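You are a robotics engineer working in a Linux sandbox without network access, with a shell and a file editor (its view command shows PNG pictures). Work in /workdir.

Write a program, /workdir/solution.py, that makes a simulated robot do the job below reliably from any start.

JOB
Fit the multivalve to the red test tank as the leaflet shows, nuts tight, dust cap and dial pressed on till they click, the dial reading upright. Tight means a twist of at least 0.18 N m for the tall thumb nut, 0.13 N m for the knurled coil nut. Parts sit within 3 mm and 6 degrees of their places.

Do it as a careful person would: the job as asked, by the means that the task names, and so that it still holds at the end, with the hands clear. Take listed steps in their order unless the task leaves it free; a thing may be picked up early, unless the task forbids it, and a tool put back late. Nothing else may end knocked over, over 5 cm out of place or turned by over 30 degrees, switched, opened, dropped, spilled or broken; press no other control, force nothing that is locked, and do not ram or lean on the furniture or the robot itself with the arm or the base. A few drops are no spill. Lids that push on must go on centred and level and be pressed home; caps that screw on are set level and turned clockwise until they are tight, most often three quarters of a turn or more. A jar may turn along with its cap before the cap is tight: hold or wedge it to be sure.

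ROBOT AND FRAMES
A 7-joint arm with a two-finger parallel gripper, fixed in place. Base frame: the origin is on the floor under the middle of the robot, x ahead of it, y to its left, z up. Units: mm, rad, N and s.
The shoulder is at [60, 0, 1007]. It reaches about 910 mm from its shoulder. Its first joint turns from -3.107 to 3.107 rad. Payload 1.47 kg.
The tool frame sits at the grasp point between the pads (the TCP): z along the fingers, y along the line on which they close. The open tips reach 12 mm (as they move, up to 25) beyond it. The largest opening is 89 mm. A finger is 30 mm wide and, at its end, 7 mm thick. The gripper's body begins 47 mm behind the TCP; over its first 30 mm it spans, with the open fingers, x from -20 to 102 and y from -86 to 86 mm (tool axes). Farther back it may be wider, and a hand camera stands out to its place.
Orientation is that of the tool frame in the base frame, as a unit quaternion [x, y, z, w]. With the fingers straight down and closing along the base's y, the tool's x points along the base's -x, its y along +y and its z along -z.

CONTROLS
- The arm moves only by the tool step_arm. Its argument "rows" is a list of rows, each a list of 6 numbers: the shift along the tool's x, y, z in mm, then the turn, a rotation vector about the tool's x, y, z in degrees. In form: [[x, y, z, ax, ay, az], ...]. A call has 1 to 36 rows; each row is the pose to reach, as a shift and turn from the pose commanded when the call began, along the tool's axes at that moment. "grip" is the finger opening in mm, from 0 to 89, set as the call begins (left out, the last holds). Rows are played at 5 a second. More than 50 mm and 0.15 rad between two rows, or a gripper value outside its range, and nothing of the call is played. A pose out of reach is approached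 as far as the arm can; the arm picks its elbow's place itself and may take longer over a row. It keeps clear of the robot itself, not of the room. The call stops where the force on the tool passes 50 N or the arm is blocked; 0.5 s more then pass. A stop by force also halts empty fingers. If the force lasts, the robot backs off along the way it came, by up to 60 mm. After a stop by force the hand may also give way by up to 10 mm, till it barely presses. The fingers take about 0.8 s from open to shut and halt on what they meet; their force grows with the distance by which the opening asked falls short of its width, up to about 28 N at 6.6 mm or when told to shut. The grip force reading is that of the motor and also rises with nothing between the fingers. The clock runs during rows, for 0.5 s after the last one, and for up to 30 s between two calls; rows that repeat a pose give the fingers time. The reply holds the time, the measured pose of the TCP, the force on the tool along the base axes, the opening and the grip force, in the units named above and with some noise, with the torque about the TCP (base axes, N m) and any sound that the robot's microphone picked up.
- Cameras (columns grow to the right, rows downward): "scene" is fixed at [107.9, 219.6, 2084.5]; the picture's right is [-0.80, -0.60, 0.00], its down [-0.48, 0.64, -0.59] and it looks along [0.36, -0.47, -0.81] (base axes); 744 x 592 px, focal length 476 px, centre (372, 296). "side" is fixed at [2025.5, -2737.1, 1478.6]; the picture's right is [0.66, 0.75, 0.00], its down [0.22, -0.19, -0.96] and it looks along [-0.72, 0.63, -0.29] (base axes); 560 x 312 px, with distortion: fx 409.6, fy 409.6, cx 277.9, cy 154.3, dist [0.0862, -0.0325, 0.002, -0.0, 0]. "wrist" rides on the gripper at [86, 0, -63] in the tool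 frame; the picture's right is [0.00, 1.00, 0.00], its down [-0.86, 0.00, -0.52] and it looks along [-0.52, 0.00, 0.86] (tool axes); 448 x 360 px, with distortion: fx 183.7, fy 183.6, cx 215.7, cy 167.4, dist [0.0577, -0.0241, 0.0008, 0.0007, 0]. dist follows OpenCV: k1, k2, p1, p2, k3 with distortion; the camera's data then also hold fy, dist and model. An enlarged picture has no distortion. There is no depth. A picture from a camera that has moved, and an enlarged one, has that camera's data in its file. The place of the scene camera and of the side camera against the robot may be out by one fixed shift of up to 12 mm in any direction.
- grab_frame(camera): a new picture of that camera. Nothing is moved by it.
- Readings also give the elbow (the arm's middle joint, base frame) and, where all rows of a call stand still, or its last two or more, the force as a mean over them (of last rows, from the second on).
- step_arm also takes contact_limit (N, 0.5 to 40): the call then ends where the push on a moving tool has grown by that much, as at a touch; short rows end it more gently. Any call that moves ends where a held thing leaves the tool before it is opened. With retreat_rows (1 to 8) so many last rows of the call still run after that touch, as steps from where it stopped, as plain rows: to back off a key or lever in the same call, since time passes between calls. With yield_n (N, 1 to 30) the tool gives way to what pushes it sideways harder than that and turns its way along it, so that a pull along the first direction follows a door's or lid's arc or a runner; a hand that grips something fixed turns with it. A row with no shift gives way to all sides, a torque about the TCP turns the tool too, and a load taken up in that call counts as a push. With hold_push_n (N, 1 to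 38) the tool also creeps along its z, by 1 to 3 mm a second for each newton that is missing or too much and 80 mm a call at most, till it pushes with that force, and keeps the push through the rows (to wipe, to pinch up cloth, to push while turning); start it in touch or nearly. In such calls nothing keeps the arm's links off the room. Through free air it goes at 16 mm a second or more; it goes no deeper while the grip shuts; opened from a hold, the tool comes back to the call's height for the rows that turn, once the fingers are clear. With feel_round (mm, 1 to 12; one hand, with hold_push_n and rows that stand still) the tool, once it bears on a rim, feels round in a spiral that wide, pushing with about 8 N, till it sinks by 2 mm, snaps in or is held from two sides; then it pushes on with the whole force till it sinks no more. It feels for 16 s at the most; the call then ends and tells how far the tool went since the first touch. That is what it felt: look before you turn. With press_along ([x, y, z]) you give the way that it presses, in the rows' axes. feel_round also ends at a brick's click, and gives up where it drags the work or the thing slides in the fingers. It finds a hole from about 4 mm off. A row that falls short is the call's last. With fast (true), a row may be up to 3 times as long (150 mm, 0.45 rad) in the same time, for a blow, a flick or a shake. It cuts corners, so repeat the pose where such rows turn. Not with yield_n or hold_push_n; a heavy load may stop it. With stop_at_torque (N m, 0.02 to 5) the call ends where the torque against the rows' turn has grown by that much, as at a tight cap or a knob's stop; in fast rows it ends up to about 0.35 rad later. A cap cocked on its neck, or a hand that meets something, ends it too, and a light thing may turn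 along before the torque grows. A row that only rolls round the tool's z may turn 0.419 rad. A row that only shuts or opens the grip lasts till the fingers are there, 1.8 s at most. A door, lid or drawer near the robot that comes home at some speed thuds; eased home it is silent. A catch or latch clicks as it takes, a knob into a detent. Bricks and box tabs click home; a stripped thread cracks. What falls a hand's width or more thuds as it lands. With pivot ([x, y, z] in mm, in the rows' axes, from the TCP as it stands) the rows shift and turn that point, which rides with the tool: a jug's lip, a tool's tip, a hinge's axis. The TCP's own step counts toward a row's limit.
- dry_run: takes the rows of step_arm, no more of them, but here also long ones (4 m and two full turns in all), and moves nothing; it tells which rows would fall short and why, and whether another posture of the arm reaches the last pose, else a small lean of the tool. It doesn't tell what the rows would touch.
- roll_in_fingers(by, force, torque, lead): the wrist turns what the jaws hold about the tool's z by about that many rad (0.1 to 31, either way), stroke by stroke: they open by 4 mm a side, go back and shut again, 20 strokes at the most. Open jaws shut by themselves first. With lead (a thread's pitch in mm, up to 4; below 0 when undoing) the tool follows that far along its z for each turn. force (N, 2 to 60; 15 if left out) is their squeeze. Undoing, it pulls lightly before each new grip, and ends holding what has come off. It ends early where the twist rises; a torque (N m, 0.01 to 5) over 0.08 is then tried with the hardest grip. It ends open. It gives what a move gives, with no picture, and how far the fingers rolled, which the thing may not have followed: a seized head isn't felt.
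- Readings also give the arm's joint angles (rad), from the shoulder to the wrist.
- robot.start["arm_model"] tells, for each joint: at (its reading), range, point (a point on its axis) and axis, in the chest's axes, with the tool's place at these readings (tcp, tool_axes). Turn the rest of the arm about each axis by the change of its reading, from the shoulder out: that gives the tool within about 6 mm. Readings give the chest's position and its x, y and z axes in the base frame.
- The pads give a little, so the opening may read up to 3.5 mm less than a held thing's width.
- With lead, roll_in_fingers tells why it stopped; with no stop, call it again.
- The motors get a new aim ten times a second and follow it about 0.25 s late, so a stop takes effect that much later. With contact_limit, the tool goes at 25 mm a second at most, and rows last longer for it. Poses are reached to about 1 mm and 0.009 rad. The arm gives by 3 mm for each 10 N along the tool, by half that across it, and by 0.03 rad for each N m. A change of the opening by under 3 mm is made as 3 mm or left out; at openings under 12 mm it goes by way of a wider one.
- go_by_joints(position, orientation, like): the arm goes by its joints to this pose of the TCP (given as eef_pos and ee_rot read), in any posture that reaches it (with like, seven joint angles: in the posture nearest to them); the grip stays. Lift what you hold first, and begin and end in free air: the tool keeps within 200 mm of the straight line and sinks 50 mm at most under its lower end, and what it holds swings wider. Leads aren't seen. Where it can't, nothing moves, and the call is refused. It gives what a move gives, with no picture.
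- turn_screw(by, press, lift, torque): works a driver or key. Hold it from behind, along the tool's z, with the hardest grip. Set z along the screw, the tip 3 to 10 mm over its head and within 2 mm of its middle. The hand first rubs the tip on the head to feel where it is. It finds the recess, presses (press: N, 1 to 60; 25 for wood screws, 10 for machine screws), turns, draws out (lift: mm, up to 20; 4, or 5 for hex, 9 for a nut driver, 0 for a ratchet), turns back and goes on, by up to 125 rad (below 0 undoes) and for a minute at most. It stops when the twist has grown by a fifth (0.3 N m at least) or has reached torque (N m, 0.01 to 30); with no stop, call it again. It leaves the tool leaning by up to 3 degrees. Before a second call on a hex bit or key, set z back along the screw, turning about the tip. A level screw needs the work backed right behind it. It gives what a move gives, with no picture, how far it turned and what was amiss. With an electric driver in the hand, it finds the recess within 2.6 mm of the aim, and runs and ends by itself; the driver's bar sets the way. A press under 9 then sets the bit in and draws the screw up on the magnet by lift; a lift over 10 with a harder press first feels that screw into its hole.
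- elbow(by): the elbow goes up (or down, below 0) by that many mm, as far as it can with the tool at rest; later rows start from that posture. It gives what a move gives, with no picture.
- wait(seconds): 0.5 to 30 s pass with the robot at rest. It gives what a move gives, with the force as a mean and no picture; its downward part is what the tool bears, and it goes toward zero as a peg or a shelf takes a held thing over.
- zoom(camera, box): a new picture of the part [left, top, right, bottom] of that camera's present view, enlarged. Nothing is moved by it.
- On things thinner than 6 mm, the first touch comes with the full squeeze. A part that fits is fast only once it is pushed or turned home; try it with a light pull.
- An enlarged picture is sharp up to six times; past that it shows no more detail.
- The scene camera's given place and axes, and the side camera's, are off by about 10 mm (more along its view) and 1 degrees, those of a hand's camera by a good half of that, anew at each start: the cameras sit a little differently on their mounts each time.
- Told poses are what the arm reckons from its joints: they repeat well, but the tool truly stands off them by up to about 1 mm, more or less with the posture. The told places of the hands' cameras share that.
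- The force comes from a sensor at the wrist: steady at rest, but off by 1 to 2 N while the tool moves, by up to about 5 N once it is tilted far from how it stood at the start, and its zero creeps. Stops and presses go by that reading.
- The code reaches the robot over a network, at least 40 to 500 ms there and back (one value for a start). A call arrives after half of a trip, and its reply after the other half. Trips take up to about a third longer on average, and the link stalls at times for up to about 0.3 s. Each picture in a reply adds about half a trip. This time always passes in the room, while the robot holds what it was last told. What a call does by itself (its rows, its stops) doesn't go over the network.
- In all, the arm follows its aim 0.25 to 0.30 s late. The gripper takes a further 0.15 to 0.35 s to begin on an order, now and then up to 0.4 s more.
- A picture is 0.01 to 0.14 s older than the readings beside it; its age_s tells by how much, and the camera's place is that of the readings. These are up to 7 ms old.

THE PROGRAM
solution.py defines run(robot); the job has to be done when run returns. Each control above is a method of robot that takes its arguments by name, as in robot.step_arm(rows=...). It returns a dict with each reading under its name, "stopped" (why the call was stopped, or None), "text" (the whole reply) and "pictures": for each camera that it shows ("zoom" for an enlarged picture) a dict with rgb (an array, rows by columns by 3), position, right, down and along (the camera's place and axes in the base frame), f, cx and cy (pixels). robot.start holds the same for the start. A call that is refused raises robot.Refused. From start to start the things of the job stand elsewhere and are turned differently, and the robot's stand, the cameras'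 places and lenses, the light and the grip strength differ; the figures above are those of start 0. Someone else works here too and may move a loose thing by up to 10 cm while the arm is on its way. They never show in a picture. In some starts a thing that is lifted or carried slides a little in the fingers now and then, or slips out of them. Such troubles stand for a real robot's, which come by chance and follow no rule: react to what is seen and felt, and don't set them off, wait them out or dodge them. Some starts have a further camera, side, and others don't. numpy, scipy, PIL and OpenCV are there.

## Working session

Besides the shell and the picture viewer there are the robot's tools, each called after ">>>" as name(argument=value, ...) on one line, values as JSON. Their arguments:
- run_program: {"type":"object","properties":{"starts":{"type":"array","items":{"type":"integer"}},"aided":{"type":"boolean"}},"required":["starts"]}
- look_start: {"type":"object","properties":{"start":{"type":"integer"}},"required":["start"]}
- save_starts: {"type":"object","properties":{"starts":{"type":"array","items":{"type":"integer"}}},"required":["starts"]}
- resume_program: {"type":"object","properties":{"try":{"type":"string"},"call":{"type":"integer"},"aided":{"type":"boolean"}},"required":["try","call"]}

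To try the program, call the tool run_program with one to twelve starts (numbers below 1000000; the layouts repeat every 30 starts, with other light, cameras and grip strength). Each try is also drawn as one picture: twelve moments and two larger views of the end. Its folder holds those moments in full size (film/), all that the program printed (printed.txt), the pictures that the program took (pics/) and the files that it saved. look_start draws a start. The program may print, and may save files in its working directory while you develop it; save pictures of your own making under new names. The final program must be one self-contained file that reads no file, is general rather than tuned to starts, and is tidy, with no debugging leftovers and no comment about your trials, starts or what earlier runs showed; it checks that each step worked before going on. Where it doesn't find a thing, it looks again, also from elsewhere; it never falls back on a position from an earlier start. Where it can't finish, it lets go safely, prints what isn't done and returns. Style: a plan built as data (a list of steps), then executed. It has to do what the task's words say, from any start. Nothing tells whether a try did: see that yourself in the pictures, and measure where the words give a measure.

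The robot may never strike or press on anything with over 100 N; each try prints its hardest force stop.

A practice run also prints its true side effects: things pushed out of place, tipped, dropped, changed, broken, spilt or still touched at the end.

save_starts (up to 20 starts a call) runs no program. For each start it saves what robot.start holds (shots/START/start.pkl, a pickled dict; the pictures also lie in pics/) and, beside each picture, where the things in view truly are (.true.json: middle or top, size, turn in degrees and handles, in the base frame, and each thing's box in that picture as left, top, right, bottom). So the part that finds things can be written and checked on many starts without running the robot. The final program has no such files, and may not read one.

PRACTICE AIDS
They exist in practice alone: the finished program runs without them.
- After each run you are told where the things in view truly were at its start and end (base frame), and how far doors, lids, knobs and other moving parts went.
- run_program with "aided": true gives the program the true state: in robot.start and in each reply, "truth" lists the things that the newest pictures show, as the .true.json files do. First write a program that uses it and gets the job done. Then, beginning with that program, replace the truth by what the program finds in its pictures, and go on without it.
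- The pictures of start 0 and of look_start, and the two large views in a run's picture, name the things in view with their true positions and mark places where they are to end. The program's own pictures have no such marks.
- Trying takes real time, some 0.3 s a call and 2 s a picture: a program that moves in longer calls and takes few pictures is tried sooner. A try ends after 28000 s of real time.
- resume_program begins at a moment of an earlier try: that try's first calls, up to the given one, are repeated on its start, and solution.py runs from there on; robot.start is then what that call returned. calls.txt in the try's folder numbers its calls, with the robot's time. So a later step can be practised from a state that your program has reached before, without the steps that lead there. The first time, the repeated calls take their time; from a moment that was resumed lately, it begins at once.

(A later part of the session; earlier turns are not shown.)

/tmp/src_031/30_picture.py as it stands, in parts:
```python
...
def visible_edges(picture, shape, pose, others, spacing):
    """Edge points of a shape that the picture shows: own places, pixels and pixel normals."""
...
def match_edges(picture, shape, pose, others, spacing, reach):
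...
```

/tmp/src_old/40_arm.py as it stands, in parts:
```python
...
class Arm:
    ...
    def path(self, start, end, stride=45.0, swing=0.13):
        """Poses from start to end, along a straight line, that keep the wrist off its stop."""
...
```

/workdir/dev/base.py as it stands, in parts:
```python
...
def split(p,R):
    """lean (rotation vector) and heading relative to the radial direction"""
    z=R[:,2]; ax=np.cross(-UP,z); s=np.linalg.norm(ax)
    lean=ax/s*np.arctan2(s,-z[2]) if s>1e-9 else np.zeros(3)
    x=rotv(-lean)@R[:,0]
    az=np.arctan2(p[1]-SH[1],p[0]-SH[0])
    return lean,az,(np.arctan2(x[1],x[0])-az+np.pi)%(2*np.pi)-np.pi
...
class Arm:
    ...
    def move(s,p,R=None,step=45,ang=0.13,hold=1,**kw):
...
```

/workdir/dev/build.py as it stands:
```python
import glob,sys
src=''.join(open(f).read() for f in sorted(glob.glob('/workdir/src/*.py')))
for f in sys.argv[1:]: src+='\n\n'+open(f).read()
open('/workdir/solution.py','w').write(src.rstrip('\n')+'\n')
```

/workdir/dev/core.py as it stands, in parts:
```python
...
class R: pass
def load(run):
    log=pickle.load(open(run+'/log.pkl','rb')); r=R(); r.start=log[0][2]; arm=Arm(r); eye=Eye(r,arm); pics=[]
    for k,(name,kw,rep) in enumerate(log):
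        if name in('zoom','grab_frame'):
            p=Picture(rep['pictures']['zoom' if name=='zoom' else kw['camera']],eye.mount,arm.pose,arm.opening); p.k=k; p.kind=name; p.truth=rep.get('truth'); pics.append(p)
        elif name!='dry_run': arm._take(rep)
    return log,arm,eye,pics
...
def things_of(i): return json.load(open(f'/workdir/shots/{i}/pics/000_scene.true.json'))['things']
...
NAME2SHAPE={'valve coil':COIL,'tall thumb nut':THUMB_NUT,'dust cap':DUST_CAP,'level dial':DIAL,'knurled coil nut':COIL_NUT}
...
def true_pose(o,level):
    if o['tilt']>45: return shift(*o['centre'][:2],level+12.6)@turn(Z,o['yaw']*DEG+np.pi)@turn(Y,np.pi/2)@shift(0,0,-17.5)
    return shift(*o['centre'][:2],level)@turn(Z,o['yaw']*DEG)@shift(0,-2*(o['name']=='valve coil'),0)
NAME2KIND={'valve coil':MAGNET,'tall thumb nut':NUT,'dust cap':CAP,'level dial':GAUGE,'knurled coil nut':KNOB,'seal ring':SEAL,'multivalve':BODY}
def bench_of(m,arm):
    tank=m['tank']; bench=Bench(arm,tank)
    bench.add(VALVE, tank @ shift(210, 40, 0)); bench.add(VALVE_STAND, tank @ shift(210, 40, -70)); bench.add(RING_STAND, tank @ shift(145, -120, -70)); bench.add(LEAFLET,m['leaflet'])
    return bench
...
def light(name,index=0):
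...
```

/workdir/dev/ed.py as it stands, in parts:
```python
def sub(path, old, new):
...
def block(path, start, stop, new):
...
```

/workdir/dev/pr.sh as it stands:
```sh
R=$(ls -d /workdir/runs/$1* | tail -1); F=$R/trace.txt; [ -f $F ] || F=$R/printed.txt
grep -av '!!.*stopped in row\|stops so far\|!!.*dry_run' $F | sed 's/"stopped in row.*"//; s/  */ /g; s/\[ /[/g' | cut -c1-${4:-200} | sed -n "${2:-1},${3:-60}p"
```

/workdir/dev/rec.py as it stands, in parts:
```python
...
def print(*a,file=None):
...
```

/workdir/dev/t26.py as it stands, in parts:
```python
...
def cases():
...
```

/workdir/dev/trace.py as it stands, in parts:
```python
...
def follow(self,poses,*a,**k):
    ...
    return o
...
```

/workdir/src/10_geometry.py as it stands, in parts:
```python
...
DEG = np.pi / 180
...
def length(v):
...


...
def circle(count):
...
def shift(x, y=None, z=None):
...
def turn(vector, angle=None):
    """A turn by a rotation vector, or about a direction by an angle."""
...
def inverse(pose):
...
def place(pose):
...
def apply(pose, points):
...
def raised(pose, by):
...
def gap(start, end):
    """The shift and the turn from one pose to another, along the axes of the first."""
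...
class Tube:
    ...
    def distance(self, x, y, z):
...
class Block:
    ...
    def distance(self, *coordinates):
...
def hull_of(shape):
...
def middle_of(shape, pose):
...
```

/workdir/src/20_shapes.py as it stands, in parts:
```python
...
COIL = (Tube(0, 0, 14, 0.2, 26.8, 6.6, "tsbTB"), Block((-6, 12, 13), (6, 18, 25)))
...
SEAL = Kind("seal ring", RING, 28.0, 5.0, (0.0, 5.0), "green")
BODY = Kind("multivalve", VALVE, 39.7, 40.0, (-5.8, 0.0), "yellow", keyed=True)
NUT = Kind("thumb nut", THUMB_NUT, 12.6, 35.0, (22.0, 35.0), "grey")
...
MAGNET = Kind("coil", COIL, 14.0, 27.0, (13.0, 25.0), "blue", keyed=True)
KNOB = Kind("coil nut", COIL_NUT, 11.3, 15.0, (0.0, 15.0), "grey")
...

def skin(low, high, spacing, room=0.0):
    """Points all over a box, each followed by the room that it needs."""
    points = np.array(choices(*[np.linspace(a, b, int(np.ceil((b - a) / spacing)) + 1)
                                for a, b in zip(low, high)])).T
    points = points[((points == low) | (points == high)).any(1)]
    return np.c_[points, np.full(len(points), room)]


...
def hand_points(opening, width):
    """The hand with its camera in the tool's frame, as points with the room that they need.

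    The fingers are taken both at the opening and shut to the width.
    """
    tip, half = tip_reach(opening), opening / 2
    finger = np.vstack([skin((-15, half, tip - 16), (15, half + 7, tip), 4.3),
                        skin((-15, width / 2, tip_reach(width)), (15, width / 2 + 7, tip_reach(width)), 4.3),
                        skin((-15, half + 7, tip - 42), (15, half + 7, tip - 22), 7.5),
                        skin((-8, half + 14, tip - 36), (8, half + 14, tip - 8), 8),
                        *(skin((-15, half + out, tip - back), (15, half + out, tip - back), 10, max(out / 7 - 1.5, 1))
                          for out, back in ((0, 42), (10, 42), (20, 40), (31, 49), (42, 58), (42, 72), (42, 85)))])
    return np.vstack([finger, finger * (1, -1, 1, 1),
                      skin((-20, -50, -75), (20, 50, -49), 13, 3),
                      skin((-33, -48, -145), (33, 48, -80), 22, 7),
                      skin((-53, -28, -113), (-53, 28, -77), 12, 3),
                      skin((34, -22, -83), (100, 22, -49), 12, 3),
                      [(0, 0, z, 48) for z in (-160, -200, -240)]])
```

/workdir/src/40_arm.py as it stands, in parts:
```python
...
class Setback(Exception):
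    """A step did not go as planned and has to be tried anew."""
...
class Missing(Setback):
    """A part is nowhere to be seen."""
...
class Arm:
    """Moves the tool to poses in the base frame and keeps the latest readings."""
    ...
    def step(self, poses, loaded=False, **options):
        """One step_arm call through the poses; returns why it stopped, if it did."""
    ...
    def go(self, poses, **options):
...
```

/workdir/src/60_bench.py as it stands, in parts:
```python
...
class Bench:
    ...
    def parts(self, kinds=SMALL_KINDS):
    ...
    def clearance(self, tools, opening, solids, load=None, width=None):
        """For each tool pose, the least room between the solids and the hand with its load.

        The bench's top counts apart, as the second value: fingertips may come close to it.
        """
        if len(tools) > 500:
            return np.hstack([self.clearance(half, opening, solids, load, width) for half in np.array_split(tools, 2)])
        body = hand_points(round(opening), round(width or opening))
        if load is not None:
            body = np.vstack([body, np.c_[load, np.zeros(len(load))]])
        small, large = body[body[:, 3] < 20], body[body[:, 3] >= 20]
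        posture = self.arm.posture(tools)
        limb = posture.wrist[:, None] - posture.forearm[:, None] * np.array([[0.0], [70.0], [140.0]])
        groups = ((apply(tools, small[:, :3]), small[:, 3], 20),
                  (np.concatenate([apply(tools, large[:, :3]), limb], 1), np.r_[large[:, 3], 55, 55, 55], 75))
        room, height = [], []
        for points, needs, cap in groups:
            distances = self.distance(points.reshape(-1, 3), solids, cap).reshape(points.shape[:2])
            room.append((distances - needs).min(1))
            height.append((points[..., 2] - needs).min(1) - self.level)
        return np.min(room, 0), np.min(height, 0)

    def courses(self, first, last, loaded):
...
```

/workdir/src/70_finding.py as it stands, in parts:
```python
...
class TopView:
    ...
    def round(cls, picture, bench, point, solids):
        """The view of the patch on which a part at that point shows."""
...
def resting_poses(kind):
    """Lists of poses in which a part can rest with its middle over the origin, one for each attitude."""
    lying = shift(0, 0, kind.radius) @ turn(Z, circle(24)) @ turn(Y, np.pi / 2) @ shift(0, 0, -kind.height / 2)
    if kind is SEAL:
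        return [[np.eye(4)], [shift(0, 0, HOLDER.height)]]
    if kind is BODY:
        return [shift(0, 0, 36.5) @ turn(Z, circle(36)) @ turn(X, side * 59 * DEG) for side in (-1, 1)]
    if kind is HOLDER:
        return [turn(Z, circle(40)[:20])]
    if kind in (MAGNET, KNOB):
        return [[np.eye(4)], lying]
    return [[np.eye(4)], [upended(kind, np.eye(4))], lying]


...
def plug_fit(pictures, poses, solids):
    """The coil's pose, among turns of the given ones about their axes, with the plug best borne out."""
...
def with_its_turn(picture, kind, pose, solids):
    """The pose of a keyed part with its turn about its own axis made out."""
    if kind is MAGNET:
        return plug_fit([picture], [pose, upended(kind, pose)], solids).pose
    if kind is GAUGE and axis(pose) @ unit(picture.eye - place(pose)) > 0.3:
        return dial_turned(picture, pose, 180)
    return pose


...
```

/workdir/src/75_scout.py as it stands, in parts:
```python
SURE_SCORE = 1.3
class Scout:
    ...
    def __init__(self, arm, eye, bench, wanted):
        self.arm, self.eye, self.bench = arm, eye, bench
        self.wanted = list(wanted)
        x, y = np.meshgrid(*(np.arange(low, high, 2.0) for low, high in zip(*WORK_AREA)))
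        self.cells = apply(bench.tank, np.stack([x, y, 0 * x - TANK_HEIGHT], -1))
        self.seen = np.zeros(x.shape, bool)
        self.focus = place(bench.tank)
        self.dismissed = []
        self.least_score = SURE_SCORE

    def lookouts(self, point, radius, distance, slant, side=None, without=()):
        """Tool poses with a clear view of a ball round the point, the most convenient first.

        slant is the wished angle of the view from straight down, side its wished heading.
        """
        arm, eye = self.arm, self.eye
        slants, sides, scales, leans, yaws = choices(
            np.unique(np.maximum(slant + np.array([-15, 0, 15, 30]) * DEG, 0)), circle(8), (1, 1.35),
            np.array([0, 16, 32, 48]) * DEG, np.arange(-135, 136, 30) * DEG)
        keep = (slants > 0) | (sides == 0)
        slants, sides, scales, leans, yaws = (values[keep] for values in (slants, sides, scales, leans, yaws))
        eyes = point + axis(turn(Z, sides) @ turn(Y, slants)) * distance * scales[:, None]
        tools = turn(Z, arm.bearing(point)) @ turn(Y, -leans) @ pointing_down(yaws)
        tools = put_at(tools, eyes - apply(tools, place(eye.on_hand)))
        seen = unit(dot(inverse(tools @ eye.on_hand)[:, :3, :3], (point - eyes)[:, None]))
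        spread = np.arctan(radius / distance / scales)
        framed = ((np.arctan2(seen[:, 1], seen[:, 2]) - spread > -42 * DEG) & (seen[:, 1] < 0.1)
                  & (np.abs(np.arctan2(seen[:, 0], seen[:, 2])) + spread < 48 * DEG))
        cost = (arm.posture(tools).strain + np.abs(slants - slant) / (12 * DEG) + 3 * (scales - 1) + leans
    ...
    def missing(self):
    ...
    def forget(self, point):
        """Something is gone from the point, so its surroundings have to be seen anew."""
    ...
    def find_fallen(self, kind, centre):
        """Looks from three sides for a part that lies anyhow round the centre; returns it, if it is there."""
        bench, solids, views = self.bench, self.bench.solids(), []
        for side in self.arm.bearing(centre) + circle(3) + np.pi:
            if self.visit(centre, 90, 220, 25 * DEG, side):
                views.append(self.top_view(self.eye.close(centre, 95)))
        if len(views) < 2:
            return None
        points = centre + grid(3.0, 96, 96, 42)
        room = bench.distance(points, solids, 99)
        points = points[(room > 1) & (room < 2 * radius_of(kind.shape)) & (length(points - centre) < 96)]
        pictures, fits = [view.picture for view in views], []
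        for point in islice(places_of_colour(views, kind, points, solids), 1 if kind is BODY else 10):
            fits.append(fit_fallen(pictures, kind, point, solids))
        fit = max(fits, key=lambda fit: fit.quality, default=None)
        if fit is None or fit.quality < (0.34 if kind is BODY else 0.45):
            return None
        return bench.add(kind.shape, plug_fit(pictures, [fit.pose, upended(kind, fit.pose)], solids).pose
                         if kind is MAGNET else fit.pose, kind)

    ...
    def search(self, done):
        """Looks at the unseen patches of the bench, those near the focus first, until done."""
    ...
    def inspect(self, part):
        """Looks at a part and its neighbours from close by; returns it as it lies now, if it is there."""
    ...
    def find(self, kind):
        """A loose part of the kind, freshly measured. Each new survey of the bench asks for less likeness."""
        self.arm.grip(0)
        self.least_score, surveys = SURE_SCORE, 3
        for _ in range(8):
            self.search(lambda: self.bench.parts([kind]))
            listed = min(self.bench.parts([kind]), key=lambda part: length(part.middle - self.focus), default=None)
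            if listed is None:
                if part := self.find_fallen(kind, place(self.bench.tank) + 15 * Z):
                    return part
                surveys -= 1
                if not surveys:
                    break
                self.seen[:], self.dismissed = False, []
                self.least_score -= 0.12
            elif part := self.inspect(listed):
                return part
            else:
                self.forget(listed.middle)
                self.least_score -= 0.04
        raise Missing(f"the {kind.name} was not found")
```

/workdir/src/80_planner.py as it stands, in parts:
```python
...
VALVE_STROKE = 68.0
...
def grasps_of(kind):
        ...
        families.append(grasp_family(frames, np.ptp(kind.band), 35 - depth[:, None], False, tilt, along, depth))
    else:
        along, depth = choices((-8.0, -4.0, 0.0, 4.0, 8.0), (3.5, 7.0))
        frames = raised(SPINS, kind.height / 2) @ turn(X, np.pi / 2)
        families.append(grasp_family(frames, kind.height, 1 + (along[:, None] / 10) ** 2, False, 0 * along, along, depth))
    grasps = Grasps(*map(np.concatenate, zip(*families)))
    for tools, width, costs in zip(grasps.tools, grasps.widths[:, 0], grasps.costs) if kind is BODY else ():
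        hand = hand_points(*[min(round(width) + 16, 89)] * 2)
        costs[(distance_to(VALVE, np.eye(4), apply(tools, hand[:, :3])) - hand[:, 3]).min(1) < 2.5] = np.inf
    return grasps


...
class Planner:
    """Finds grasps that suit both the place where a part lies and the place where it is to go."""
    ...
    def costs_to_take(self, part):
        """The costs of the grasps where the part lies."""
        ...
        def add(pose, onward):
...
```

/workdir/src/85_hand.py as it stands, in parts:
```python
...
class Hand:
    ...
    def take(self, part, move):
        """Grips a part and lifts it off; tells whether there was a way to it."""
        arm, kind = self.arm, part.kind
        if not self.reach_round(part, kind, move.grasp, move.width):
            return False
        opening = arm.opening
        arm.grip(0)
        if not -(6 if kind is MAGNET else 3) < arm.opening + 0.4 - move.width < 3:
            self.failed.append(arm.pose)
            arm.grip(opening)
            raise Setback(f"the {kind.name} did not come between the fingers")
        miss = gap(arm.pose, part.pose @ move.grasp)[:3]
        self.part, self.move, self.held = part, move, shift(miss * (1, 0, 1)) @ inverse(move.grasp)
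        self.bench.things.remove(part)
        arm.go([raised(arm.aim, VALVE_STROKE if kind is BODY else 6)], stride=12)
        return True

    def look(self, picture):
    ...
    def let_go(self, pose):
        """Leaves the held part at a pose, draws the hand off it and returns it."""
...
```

```bash
cd /workdir && sh dev/pr.sh 041_start90 1 3000 200 | awk '/DROP coil/{f=1} f' | grep -v visit | head -24; echo; sh dev/pr.sh 041_start93 1 2000 200 | awk '/DROP coil/{f=1} f' | grep -v visit| head -12; echo; sh dev/pr.sh 041_start91 1 2000 200 | awk '/DROP thumb/{f=1} f' | grep -v "visit\|reach_r\|lower\|in hand" | head -40
```

```text
[1304 t2542] DROP coil [-37. 50. 79.] -> [([219.0, 102.0, -54.0], 72)]
Setback: induced.
[1312 t2553] see [223, 99] [('coil', 0, 1.46), ('coil', -1, 0.5)]
[1316 t2564] see [224, 101] [('coil', 0, 1.52), ('coil', -1, 1.13)]
[1319 t2572] see [216, 105] [('coil', 0, 1.13), ('coil', -1, 0.84)]
[1323 t2578] see [220, 102] [('coil', 0, 1.14), ('coil', -1, 0.65)]
[1330 t2586] see [222, 99] [('coil', 0, 1.74), ('coil', 1, 1.07)]
[1334 t2593] see [218, 105] [('coil', 0, 1.34), ('coil', 1, 1.07)]
[1337 t2600] see [216, 104] [('coil', 0, 1.09), ('coil', 1, 0.8)]
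[1341 t2607] see [221, 101] [('coil', 0, 1.36), ('coil', -1, 0.83)]
[1346 t2612] see [217, 105] [('coil', 0, 1.37), ('coil', 1, 1.01)]
[1349 t2621] see [216, 104] [('coil', 0, 1.08), ('coil', -1, 0.76)]
[1353 t2627] see [221, 101] [('coil', 0, 1.4), ('coil', -1, 0.95)]
[1357 t2633] see [218, 105] [('coil', 0, 1.33), ('coil', -1, 1.02)]
[1360 t2641] see [216, 104] [('coil', 0, 1.05), ('coil', -1, 0.75)]
[1364 t2648] see [220, 102] [('coil', 0, 1.39), ('coil', -1, 0.83)]
[1368 t2654] see [217, 104] [('coil', 0, 1.41), ('coil', -1, 0.99)]
[1371 t2661] see [216, 104] [('coil', 0, 1.05), ('coil', -1, 0.72)]
[1375 t2668] see [221, 101] [('coil', 0, 1.39), ('coil', 1, 0.87)]
[1379 t2673] see [217, 105] [('coil', 0, 1.37), ('coil', 1, 1.02)]
[1382 t2681] see [216, 104] [('coil', 0, 1.17), ('coil', -1, 0.75)]
Setback: there is no way to take the coil.
[1388 t2694] see [219, 106] [('coil', 0, 1.4), ('coil', -1, 0.85)]
[1391 t2702] see [216, 104] [('coil', 0, 1.04), ('coil', -1, 0.63)]

[646 t1326] DROP coil [19. 67. 79.] -> [([101.0, 15.0, -54.0], 72)]
Setback: induced.
[673 t1357] fallen coil ['0.37/388'] None 18 s
[677 t1363] see [106, 11] [('coil', 0, 1.58), ('coil', 1, 1.37)]
[681 t1370] see [103, 12] [('coil', 0, 1.2), ('coil', -1, 0.6)]
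[684 t1376] see [105, 15] [('coil', 0, 1.52), ('coil', -1, 0.69)]
Setback: there is no way to take the coil.
[692 t1388] see [101, 9] [('coil', 0, 1.16), ('coil', 1, 0.5)]
[696 t1395] see [101, 12] [('coil', 0, 1.18), ('coil', 1, 0.46)]
[727 t1431] see [114, 5] [('coil', 1, 1.28), ('coil', 0, 1.19)]
[734 t1438] see [104, 13] [('coil', 0, 1.48), ('coil', -1, 0.46)]
[737 t1444] see [104, 14] [('coil', 0, 1.13), ('coil', 1, 0.82)]

[113 t231] DROP thumb nut [-66. -14. 46.] -> [([-151.0, 73.0, -56.0], 90), ([-98.0, -7.0, -57.0], 84)]
Setback: induced.
[125 t242] see [-130, 7] [('coil', 1, 1.98), ('coil', 0, 1.14)]
[126 t242] see [-150, 74] [('thumb nut', 0, 1.92), ('thumb nut', -1, 0.92)]
[126 t242] take thumb nut [-150, 73] lean 0 w25 -> ([-154, 79], 0)
[135 t268] took 25.6
[142 t281] let go [-171, 83]
[142 t281] take thumb nut [-171, 83] lean 53 w25 -> ([-171, 83], 1)
[152 t300] took 24.8
[160 t316] let go [-171, 83]
[160 t316] take thumb nut [-171, 83] lean 0 w25 -> goal
[169 t330] took 25.6
[172 t334] base q0.72 n265 [0.95 -0.74 0.74 0.01 0.02 0.16]
[177 t341] trim [0.32 0.43 -0.34 0.39 0.13 -0.48]
[181 t348] holds True [2.54 0.95 -6.16]
[183 t351] let go [-62, 0]
[184 t351] base q0.73 n249 [0.8 -0.68 0.4 -0. 0.02 0.17]
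[184 t351] fault q0.72 n266 [-0.4 -0.5 2.3 -0.4 -0.4 -0. ] TRUE-EST [0.9 1.2 1. ] tilt 0/0
[191 t359] trim [0.12 0.24 0.17 -0.01 0.14 0.31]
 !! 192 roll_in_fingers ['fingers rolled: 19.548', 'strokes: 7']
[192 t424] call roll_in_fingers {'by': 20.0} [613.9 149.6 871.1] [0.51 -0.04 0.31]
 !! 193 roll_in_fingers ['fingers rolled: 13.928', 'strokes: 7', 'stopped: the twist at the wrist rose to the torque asked for']
[193 t492] call roll_in_fingers {'by': 20.0} the twist at the wrist rose to the torque asked for [614.5 149.4 869.2] [0.77 0.31 0.31]
[196 t497] twist 0.2913040062686451
[198 t499] base q0.82 n214 [0.49 -0.92 0.35 -0.04 0.04 -0.19]
[198 t499] fault q0.80 n265 [-0.4 0.1 0. -0.1 -0.4 0. ] TRUE-EST [0.6 0.4 -0. ] tilt 0/0
Done: first thumb nut tight.
[198 t499] ===== second thumb nut tight real 563
[203 t504] see [-107, 1] [('thumb nut', 0, 1.56), ('thumb nut', 1, 1.18)]
[207 t511] see [-130, 6] [('coil', 1, 2.11), ('coil', 0, 1.47)]
[208 t511] see [-97, -5] [('thumb nut', 0, 1.45), ('thumb nut', -1, 1.07)]
Setback: there is no way to take the thumb nut.
[214 t527] see [-130, 7] [('coil', 1, 2.1), ('coil', 0, 1.3)]
[215 t527] see [-82, 0] [('dial', 0, 1.33), ('thumb nut', 0, 1.27)]
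[303 t651] fallen thumb nut ['0.23/512', '0.20/593', '0.31/463', '0.23/530', '0.23/655', '0.21/862', '0.21/869', '0.15/432', '0.31/362', '0.18/684'] None 97 s
[307 t685] see [-76, -96] [('dial', -1, 1.33), ('coil nut', 1, 0.7)]
[360 t760] see [-210, 194] [('thumb nut', 0, 1.09), ('coil nut', 1, 0.25)]
[389 t806] fallen thumb nut ['0.22/529', '0.20/558', '0.27/457', '0.22/494', '0.23/660', '0.20/859', '0.30/365', '0.20/864', '0.19/590', '0.19/687'] None 187 s
[444 t917] see [-11, 98] [('dial', -1, 1.02), ('coil nut', 1, 0.0)]
[475 t960] fallen thumb nut ['0.22/516', '0.20/540', '0.27/417', '0.22/529', '0.24/611', '0.22/870', '0.22/857', '0.19/623', '0.31/362', '0.26/591'] None 258 s
```

```bash
cd /workdir && cat > dev/t27.py <<'E'
import sys; sys.path.insert(0,'/workdir/dev')
from t26 import *
def new_support(pics,shape,pose,solids):
    sup=[]
    for picture in pics:
        m=match_edges(picture,shape,pose,solids,1.0,0.6)
        if not len(m.points): continue
        known=np.vstack([visible_edges(picture,*s,[(shape,pose)][:0],0.7)[1] for s in solids[:1]+solids[2:] if length(place(s[1])-place(pose))<150])
        d=cKDTree(known).query(m.found)[0]/m.scale
        sup.append(m.support[d>1.2])
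    sup=np.concatenate(sup); return sup.sum()/(len(sup)+10),len(sup)
for name,c,bench,solids,pics,kind in cases():
    T=inverse(c['tank']); out=[]
    for p,(pose,q,n) in pickle.load(open('/tmp/fits/%s.pkl'%name,'rb')):
        m=middle_of(kind.shape,pose); true=any(length(m-o['centre'])<6 for o in c['near'])
        if q<0.4 and not true: continue
        hull=apply(pose,hull_of(kind.shape)); inner=m+0.6*(hull-m)
        out.append('%s%s q%.2f n%d pen%.0f/%.2f new %.2f/%d'%('TRUE ' if true else '',apply(T,m).round().astype(int).tolist(),q,n,bench.distance(hull,solids,9).min(),(bench.distance(inner,solids,9)<0).mean(),*new_support(pics,kind.shape,pose,solids)))
    print(name[4:],kind.name,[apply(T,o['centre']).round().astype(int).tolist() for o in c['near']],*out,sep='\n    ' if out else ' ')
E
python3 dev/t27.py | awk '!s[$0]++' | cut -c1-110 | tr '\n' '|' | sed 's/|    / | /g; s/|start/\nstart/g'
```

```text
start72_920 coil nut []
start74_787 dial []
start100_475 | dust cap | [[52, -46, 2]] | [-2, -20, 23] q0.46 n495 pen-4/0.00 new 0.38/210 | [-17, 0, 32] q0.47 n283 pen-7/0.46 new 0.21/53 | TRUE [52, -46, 1] q0.64 n551 pen0/0.00 new 0.63/551 | [26, -10, 19] q0.45 n462 pen-5/0.11 new 0.21/147 | [14, 9, 34] q0.47 n491 pen-5/0.18 new 0.54/285 | [42, -28, 34] q0.43 n549 pen7/0.00 new 0.28/425 | [18, -9, 40] q0.45 n377 pen6/0.00 new 0.40/220 | [-15, 3, 35] q0.54 n310 pen-3/0.16 new 0.08/67 | [23, 25, 18] q0.53 n392 pen-5/0.43 new 0.11/84
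start100_548 | [[53, -44, 2]] | TRUE [55, -45, 1] q0.62 n519 pen-1/0.00 new 0.61/519 | [22, -2, 37] q0.42 n515 pen-0/0.00 new 0.29/195 | [44, -6, 34] q0.54 n499 pen4/0.00 new 0.21/202 | [-16, 3, 38] q0.43 n536 pen-3/0.14 new 0.33/117 | [25, 24, 31] q0.47 n431 pen-4/0.18 new 0.25/136 | [23, 4, 41] q0.43 n514 pen-6/0.03 new 0.28/198
start100_1045 | coil nut | [[25, 46, -2]] | [-76, -23, 0] q0.42 n322 pen2/0.00 new 0.39/292
start100_1130 coil nut []
start79_606 | dial | [[58, -32, 0]] | TRUE [59, -31, -2] q0.63 n581 pen-0/0.00 new 0.63/557 | [-84, 4, 6] q0.41 n426 pen1/0.00 new 0.38/388
start79_710 | [[-7, 13, 31]] | TRUE [-5, 13, 30] q0.81 n554 pen1/0.00 new 0.75/306
start79_805 | coil | [[14, 0, 43]] | TRUE [20, -1, 41] q0.71 n619 pen-0/0.00 new 0.56/399 | [9, -4, 16] q0.47 n290 pen-5/0.21 new 0.27/206
start79_898 coil nut []
start90_345 | [] | [49, 0, 20] q0.49 n484 pen-3/0.00 new 0.11/112 | [46, 1, 33] q0.44 n466 pen9/0.00 new 0.04/152 | [-12, 2, 21] q0.64 n154 pen-6/1.00 new 0.42/62
start90_543 | [48, 0, 20] q0.47 n484 pen-3/0.00 new 0.10/102 | [45, 1, 36] q0.41 n450 pen9/0.00 new 0.06/156 | [-13, 3, 29] q0.40 n334 pen-7/0.65 new 0.28/117
start90_850 | [-17, -25, 8] q0.42 n187 pen-4/0.35 new 0.21/62 | [48, 0, 20] q0.46 n484 pen-2/0.00 new 0.10/100 | [45, 1, 35] q0.41 n499 pen9/0.00 new 0.11/177 | [-17, 0, 33] q0.45 n274 pen-4/0.21 new 0.20/65
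start91_297 thumb nut [[-62, 1, 29], [-98, -7, -57]]
start91_383 thumb nut [[-62, 1, 29], [-98, -7, -57]]
start91_516 | [56, -1, 20] q0.42 n490 pen-1/0.00 new 0.11/170 | [36, 0, 36] q0.44 n455 pen5/0.00 new 0.10/169 | [25, 16, 11] q0.45 n306 pen-3/0.88 new 0.38/150 | [71, 0, 5] q0.59 n286 pen-2/1.00 new 0.48/52 | [14, -27, 5] q0.54 n147 pen-4/0.73 new 0.43/89
start91_697 | [-15, -1, 35] q0.42 n330 pen-3/0.14 new 0.31/100 | [-23, -15, 16] q0.44 n419 pen-7/0.60 new 0.11/100 | [50, -3, 17] q0.43 n547 pen-3/0.10 new 0.12/206 | [-11, 4, 21] q0.42 n194 pen-7/1.00 new 0.33/89 | [71, 0, 4] q0.61 n284 pen-3/1.00 new 0.36/63 | [15, -28, 4] q0.48 n188 pen-5/0.80 new 0.21/11
start91_949 | [-84, 0, 6] q0.51 n359 pen0/0.00 new 0.51/275
start93_470 dial []
start93_667 coil []
start95_255 thumb nut [[-62, -1, 28]]
start95_401 | [-11, -6, 20] q0.55 n194 pen-7/0.98 new 0.49/119 | [72, 1, 7] q0.51 n253 pen-4/0.84 new 0.16/89 | [-12, -6, 19] q0.62 n155 pen-5/1.00 new 0.40/54 | [21, 23, 14] q0.47 n375 pen-5/0.60 new 0.28/141 | [-10, -5, 19] q0.48 n180 pen-5/0.96 new 0.34/81 | [19, -24, 14] q0.53 n287 pen-2/1.00 new 0.47/164 | [71, -1, 15] q0.48 n309 pen-2/0.15 new 0.14/101 | [28, 17, 2] q0.55 n191 pen-3/0.75 new 0.43/66
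start95_483 | [-68, 38, 12] q0.42 n562 pen4/0.00 new 0.41/542 | [-85, -10, 3] q0.47 n587 pen-0/0.00 new 0.44/520
start95_961 coil []
start97_1154 | [[-36, 1, 48]] | TRUE [-35, 1, 49] q0.78 n516 pen1/0.00 new 0.79/374
start97_1252 coil []
start99_440 | [[37, -63, 2]] | TRUE [37, -62, 2] q0.69 n496 pen1/0.00 new 0.67/486 | [20, 22, 8] q0.49 n170 pen-3/0.78 new 0.35/59 | TRUE [37, -62, 2] q0.65 n449 pen1/0.00 new 0.64/439 | [-10, -2, 9] q0.53 n83 pen-7/0.98 new 0.50/52
start99_569 dial []
start99_823 | [[8, 2, 39]] | TRUE [7, 2, 39] q0.60 n657 pen-1/0.00 new 0.53/366|
```

```bash
cd /workdir && cat dev/ed.py && python3 - <<'E'
import pickle,numpy as np
log=pickle.load(open('/workdir/runs/039_start60/log.pkl','rb'))
prev=None
for k,(n,kw,r) in enumerate(log):
    if n=='step_arm' and 'opening' in r and 76<r['opening']<82 and k<135: print(k,len(kw['rows']),r['contact_force'],r.get('mean force'),r['opening'])
E
```

```text
def sub(path, old, new):
    s=open('/workdir/'+path).read()
    assert s.count(old)==1, (path, s.count(old), old[:70])
    open('/workdir/'+path,'w').write(s.replace(old,new))
def block(path, start, stop, new):
    s=open('/workdir/'+path).read()
    assert s.count(start)==1, (path, s.count(start), start)
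    a=s.index(start); b=s.index(stop,a+1) if stop else len(s)
    open('/workdir/'+path,'w').write(s[:a]+new+s[b:])
127 2 [-0.4, -0.6, 1.7] [0.02, 0.06, 1.23] 80.2
128 7 [0.3, -0.2, -6.1] None 80.2
130 20 [0.4, 0.2, -5.8] None 80.2
132 2 [0.5, 0.2, -6.0] None 80.2
133 3 [0.5, 0.0, -5.5] None 80.2
134 20 [-1.3, 0.2, -4.9] None 80.2
```

```bash
cd /workdir && cat > /tmp/e.py <<'E'
import sys; sys.path.insert(0,'/workdir/dev')
from ed import *
sub('src/20_shapes.py','''def skin(low, high, spacing, room=0.0):
    """Points all over a box, each followed by the room that it needs."""''','''def skin(low, high, spacing, need=0.0, wish=0.0):
    """Points all over a box, each followed by the room that it needs and the further room that it would like."""''')
sub('src/20_shapes.py','return np.c_[points, np.full(len(points), room)]','return np.c_[points, np.tile((need, wish), (len(points), 1))]')
sub('src/20_shapes.py','10, max(out / 7 - 1.5, 1))','10, 1, max(out / 7 - 2.5, 0))')
sub('src/20_shapes.py','finger * (1, -1, 1, 1),','finger * (1, -1, 1, 1, 1),')
sub('src/20_shapes.py','[(0, 0, z, 48) for','[(0, 0, z, 48, 0) for')
block('src/60_bench.py','        if load is not None:\n            body','        return np.min(room, 0)','''        if load is not None:
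            body = np.vstack([body, np.c_[load, np.zeros((len(load), 2))]])
        small, large = body[body[:, 3] < 20], body[body[:, 3] >= 20]
        posture = self.arm.posture(tools)
        limb = posture.wrist[:, None] - posture.forearm[:, None] * np.array([[0.0], [70.0], [140.0]])
        groups = ((apply(tools, small[:, :3]), small[:, 3], small[:, 4], 20),
                  (np.concatenate([apply(tools, large[:, :3]), limb], 1), np.r_[large[:, 3], 55, 55, 55], 0, 75))
        room, height = [], []
        for points, needs, wishes, cap in groups:
            spare = self.distance(points.reshape(-1, 3), solids, cap).reshape(points.shape[:2]) - needs
            # Where only the wished room is lacking, the result stays just under zero.
            room.append(np.maximum(spare - wishes, np.minimum(spare, (spare - wishes) / 8)).min(1))
            height.append((points[..., 2] - needs - wishes).min(1) - self.level)
''')
sub('src/80_planner.py','apply(tools, hand[:, :3])) - hand[:, 3]).min(1)','apply(tools, hand[:, :3])) - hand[:, 3:].sum(1)).min(1)')
sub('src/85_hand.py','''        miss = gap(arm.pose, part.pose @ move.grasp)[:3]
        self.part, self.move, self.held = part, move, shift(miss * (1, 0, 1)) @ inverse(move.grasp)
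        self.bench.things.remove(part)
        arm.go([raised(arm.aim, VALVE_STROKE if kind is BODY else 6)], stride=12)
        return True
''','''        tool, miss = arm.pose, gap(arm.pose, part.pose @ move.grasp)[:3]
        self.part, self.move, self.held = part, move, shift(miss * (1, 0, 1)) @ inverse(move.grasp)
        self.bench.things.remove(part)
        if arm.follow([raised(arm.aim, VALVE_STROKE if kind is BODY else 8)], 5, contact_limit=20):
            self.failed.append(tool)
            arm.step([tool] * 2, loaded=True)
            self.let_go(part.pose)
            raise Setback(f"the {kind.name} is stuck")
        return True
''')
sub('src/75_scout.py','''        fit = max(fits, key=lambda fit: fit.quality, default=None)
        if fit is None or fit.quality < (0.34 if kind is BODY else 0.45):
            return None
''','''        if kind not in (SEAL, BODY):
            fits = [fit for fit in fits if bench.distance(middle_of(kind.shape, fit.pose)[None], solids, 9) > 5]
        fit = max(fits, key=lambda fit: fit.quality, default=None)
        if fit is None or fit.quality < {BODY: 0.34, SEAL: 0.45, MAGNET: 0.5}.get(kind, 0.56):
            return None
''')
block('src/75_scout.py','        self.least_score, surveys = SURE_SCORE, 3',None,'''        self.least_score = SURE_SCORE
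        for survey in range(3):
            for _ in range(4):
                # A lost part may lie in the way, so all of the kind have to be accounted for.
                self.search(lambda: kind not in self.missing())
                if kind in self.missing() and (survey < 2 or not self.bench.parts([kind])):
                    break
                listed = min(self.bench.parts([kind]), key=lambda part: length(part.middle - self.focus))
                if part := self.inspect(listed):
                    return part
                self.forget(listed.middle)
                self.least_score -= 0.03
            if part := self.find_fallen(kind, place(self.bench.tank) + 15 * Z):
                return part
            self.seen[:], self.dismissed = False, []
            self.least_score = SURE_SCORE - 0.12 * (survey + 1)
        raise Missing(f"the {kind.name} was not found")


''')
sub('src/70_finding.py','''    if kind in (MAGNET, KNOB):
        return [[np.eye(4)], lying]
''','''    if kind is MAGNET:
        on_plug = shift(0, 0, 17.2) @ turn(Z, circle(24)) @ turn(X, -72 * DEG) @ shift(0, 0, -kind.height / 2)
        return [[np.eye(4)], on_plug, lying]
    if kind is KNOB:
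        return [[np.eye(4)], lying]
''')
sub('src/70_finding.py','''    if kind is MAGNET:
        return plug_fit([picture], [pose, upended''','''    if kind is MAGNET and pose[2, 1] > -0.7:
        return plug_fit([picture], [pose, upended''')
E
python3 /tmp/e.py; cat > /tmp/t.py <<'E'
import sys; sys.path.insert(0,'/workdir/dev')
from core import *
P=resting_poses(MAGNET)[1][0]; print(P.round(2)); print(apply(P,COIL[0].hull())[:,2].min(),apply(P,COIL[1].hull())[:,2].min(), middle_of(COIL,P))
arm,eye,bench,st=light('041_start90',0); pl=Planner(arm,bench)
for p in bench.parts([NUT]):
    c=pl.costs_to_take(p); print(c.min(), np.isfinite(c).sum())
arm,eye,bench,st=light('041_start90',2); pl=Planner(arm,bench)
for p in bench.parts([NUT]):
    c=pl.costs_to_take(p); print(c.min(), np.isfinite(c).sum())
E
python3 /tmp/t.py; grep -n "hand_points\|hand\[" src/*.py dev/trace.py
```

```text
[[  1.     0.     0.     0.  ]
 [  0.     0.31   0.95 -12.84]
 [  0.    -0.95   0.31  13.03]
 [  0.     0.     0.     1.  ]]
-0.22471725331895342 -0.07352579050024133 [ 0.    0.62 15.3 ]
17.811630313300036 5
0.023464416618253874 217
inf 0
0.023464416618253874 216
src/20_shapes.py:107:def hand_points(opening, width):
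src/60_bench.py:73:        body = hand_points(round(opening), round(width or opening))
src/80_planner.py:80:        hand = hand_points(*[min(round(width) + 16, 89)] * 2)
src/80_planner.py:81:        costs[(distance_to(VALVE, np.eye(4), apply(tools, hand[:, :3])) - hand[:, 3:].sum(1)).min(1) < 2.5] = np.inf
```

```bash
cd /workdir && cat > dev/t28.py <<'E'
import sys; sys.path.insert(0,'/workdir/dev')
from core import *
rng=np.random.default_rng(0)
def leaflet_of(i):
    for run in sorted(glob.glob('/workdir/runs/0[34]*'))[::-1]:
        if int(run.split('start')[1])%30==i and os.path.exists(run+'/state0.pkl'):
            st=pickle.load(open(run+'/state0.pkl','rb'))
            return next(p for n,p,k in st['things'] if n=='LEAFLET'),st
for i in map(int,sys.argv[1:]):
    leaf,st=leaflet_of(i); r=R(); r.start=st['first']; arm=Arm(r); tank=st['tank']; arm.aim=st['aim']
    bench=bench_of(dict(tank=tank,leaflet=leaf),arm); pl=Planner(arm,bench)
    for o in things_of(i):
        if o['name'] in NAME2SHAPE: bench.add(NAME2SHAPE[o['name']],true_pose(o,bench.level),NAME2KIND[o['name']])
    out=[]
    for p in bench.parts():
        c=pl.costs_to_take(p).min()
        if c>6:
            pose=p.pose; cs=[]
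            for _ in range(8):
                p.pose=shift(*rng.normal(0,1.0,2),0)@pose; cs.append(pl.costs_to_take(p).min())
            p.pose=pose; out.append((p.kind.name,apply(inverse(tank),p.middle).round()[:2].tolist(),round(c,1),np.round(cs).tolist()))
    print(i,out)
E
export OMP_NUM_THREADS=1 OPENBLAS_NUM_THREADS=1; (python3 dev/t28.py $(seq 0 9) & python3 dev/t28.py $(seq 10 19); wait) 2>&1 | grep -v '\[\]$'
```

```text
0 [('thumb nut', [100.0, -35.0], np.float64(18.1), [18.0, 18.0, 19.0, 18.0, 18.0, 18.0, 18.0, 18.0])]
```

```bash
cd /workdir && cat dev/rec.py | head -40; python3 dev/build.py dev/rec.py dev/trace.py && python3 -c "import ast;ast.parse(open('solution.py').read())" && rm -rf runs/02[0-5]_* runs/01*
```

```text
import pickle, time, traceback
np.set_printoptions(precision=2, suppress=True, linewidth=160)
KNOWN=['mean force','time','eef_pos','ee_rot','contact_force','ft_torque','opening','finger_force','joint angles','elbow',"joints allow a turn about the tool's z of",'chest position','chest axes','truth']
import builtins
_TF=open('trace.txt','w')
def print(*a,file=None):
    builtins.print(*a,file=_TF,flush=True)
    if a and str(a[0]).startswith(('Not','Nothing')): builtins.print(*a)
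LIMITS=[1300,5000]
class Rec:
    """Records all calls of a run."""
    def __init__(s, robot):
        s._r = robot; s.t0 = time.time(); s.start = robot.start; s.Refused = robot.Refused; s.log = [('start', {}, robot.start)]
    def __getattr__(s, name):
        def call(**kw):
            if len(s.log) > LIMITS[0] or time.time() - s.t0 > LIMITS[1]: raise SystemError('dev abort')
            r = getattr(s._r, name)(**kw)
            s.log.append((name, kw, r if name in ('zoom', 'grab_frame') else {k: v for k, v in r.items() if k != 'pictures'}))
            extra = [l for l in r['text'].split('\n') if l.split(':')[0] not in KNOWN and 'every row is in reach' not in l and 'changed by as much' not in l and 'stops so far' not in l]
            if extra and name not in ('zoom', 'grab_frame'): print('   !!', len(s.log) - 1, name, [e[:200] for e in extra])
            return r
        return call
    def dump(s): pickle.dump(s.log, open('log.pkl', 'wb'))
def say(arm, t=''):
    r = arm.reply; print(t, 't', r['time'], 'p', r['eef_pos'], 'F', arm.force, 'T', r['ft_torque'], 'w', r['opening'], r['finger_force'])
def truth_of(robot, name):
    for _, _, r in robot.log[::-1]:
        t = [o for o in r.get('truth') or [] if o['name'] == name]
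        if t: return t
def rel(a, b):
    g = gap(a, b); return np.r_[g[:3], g[3:] / DEG]
```

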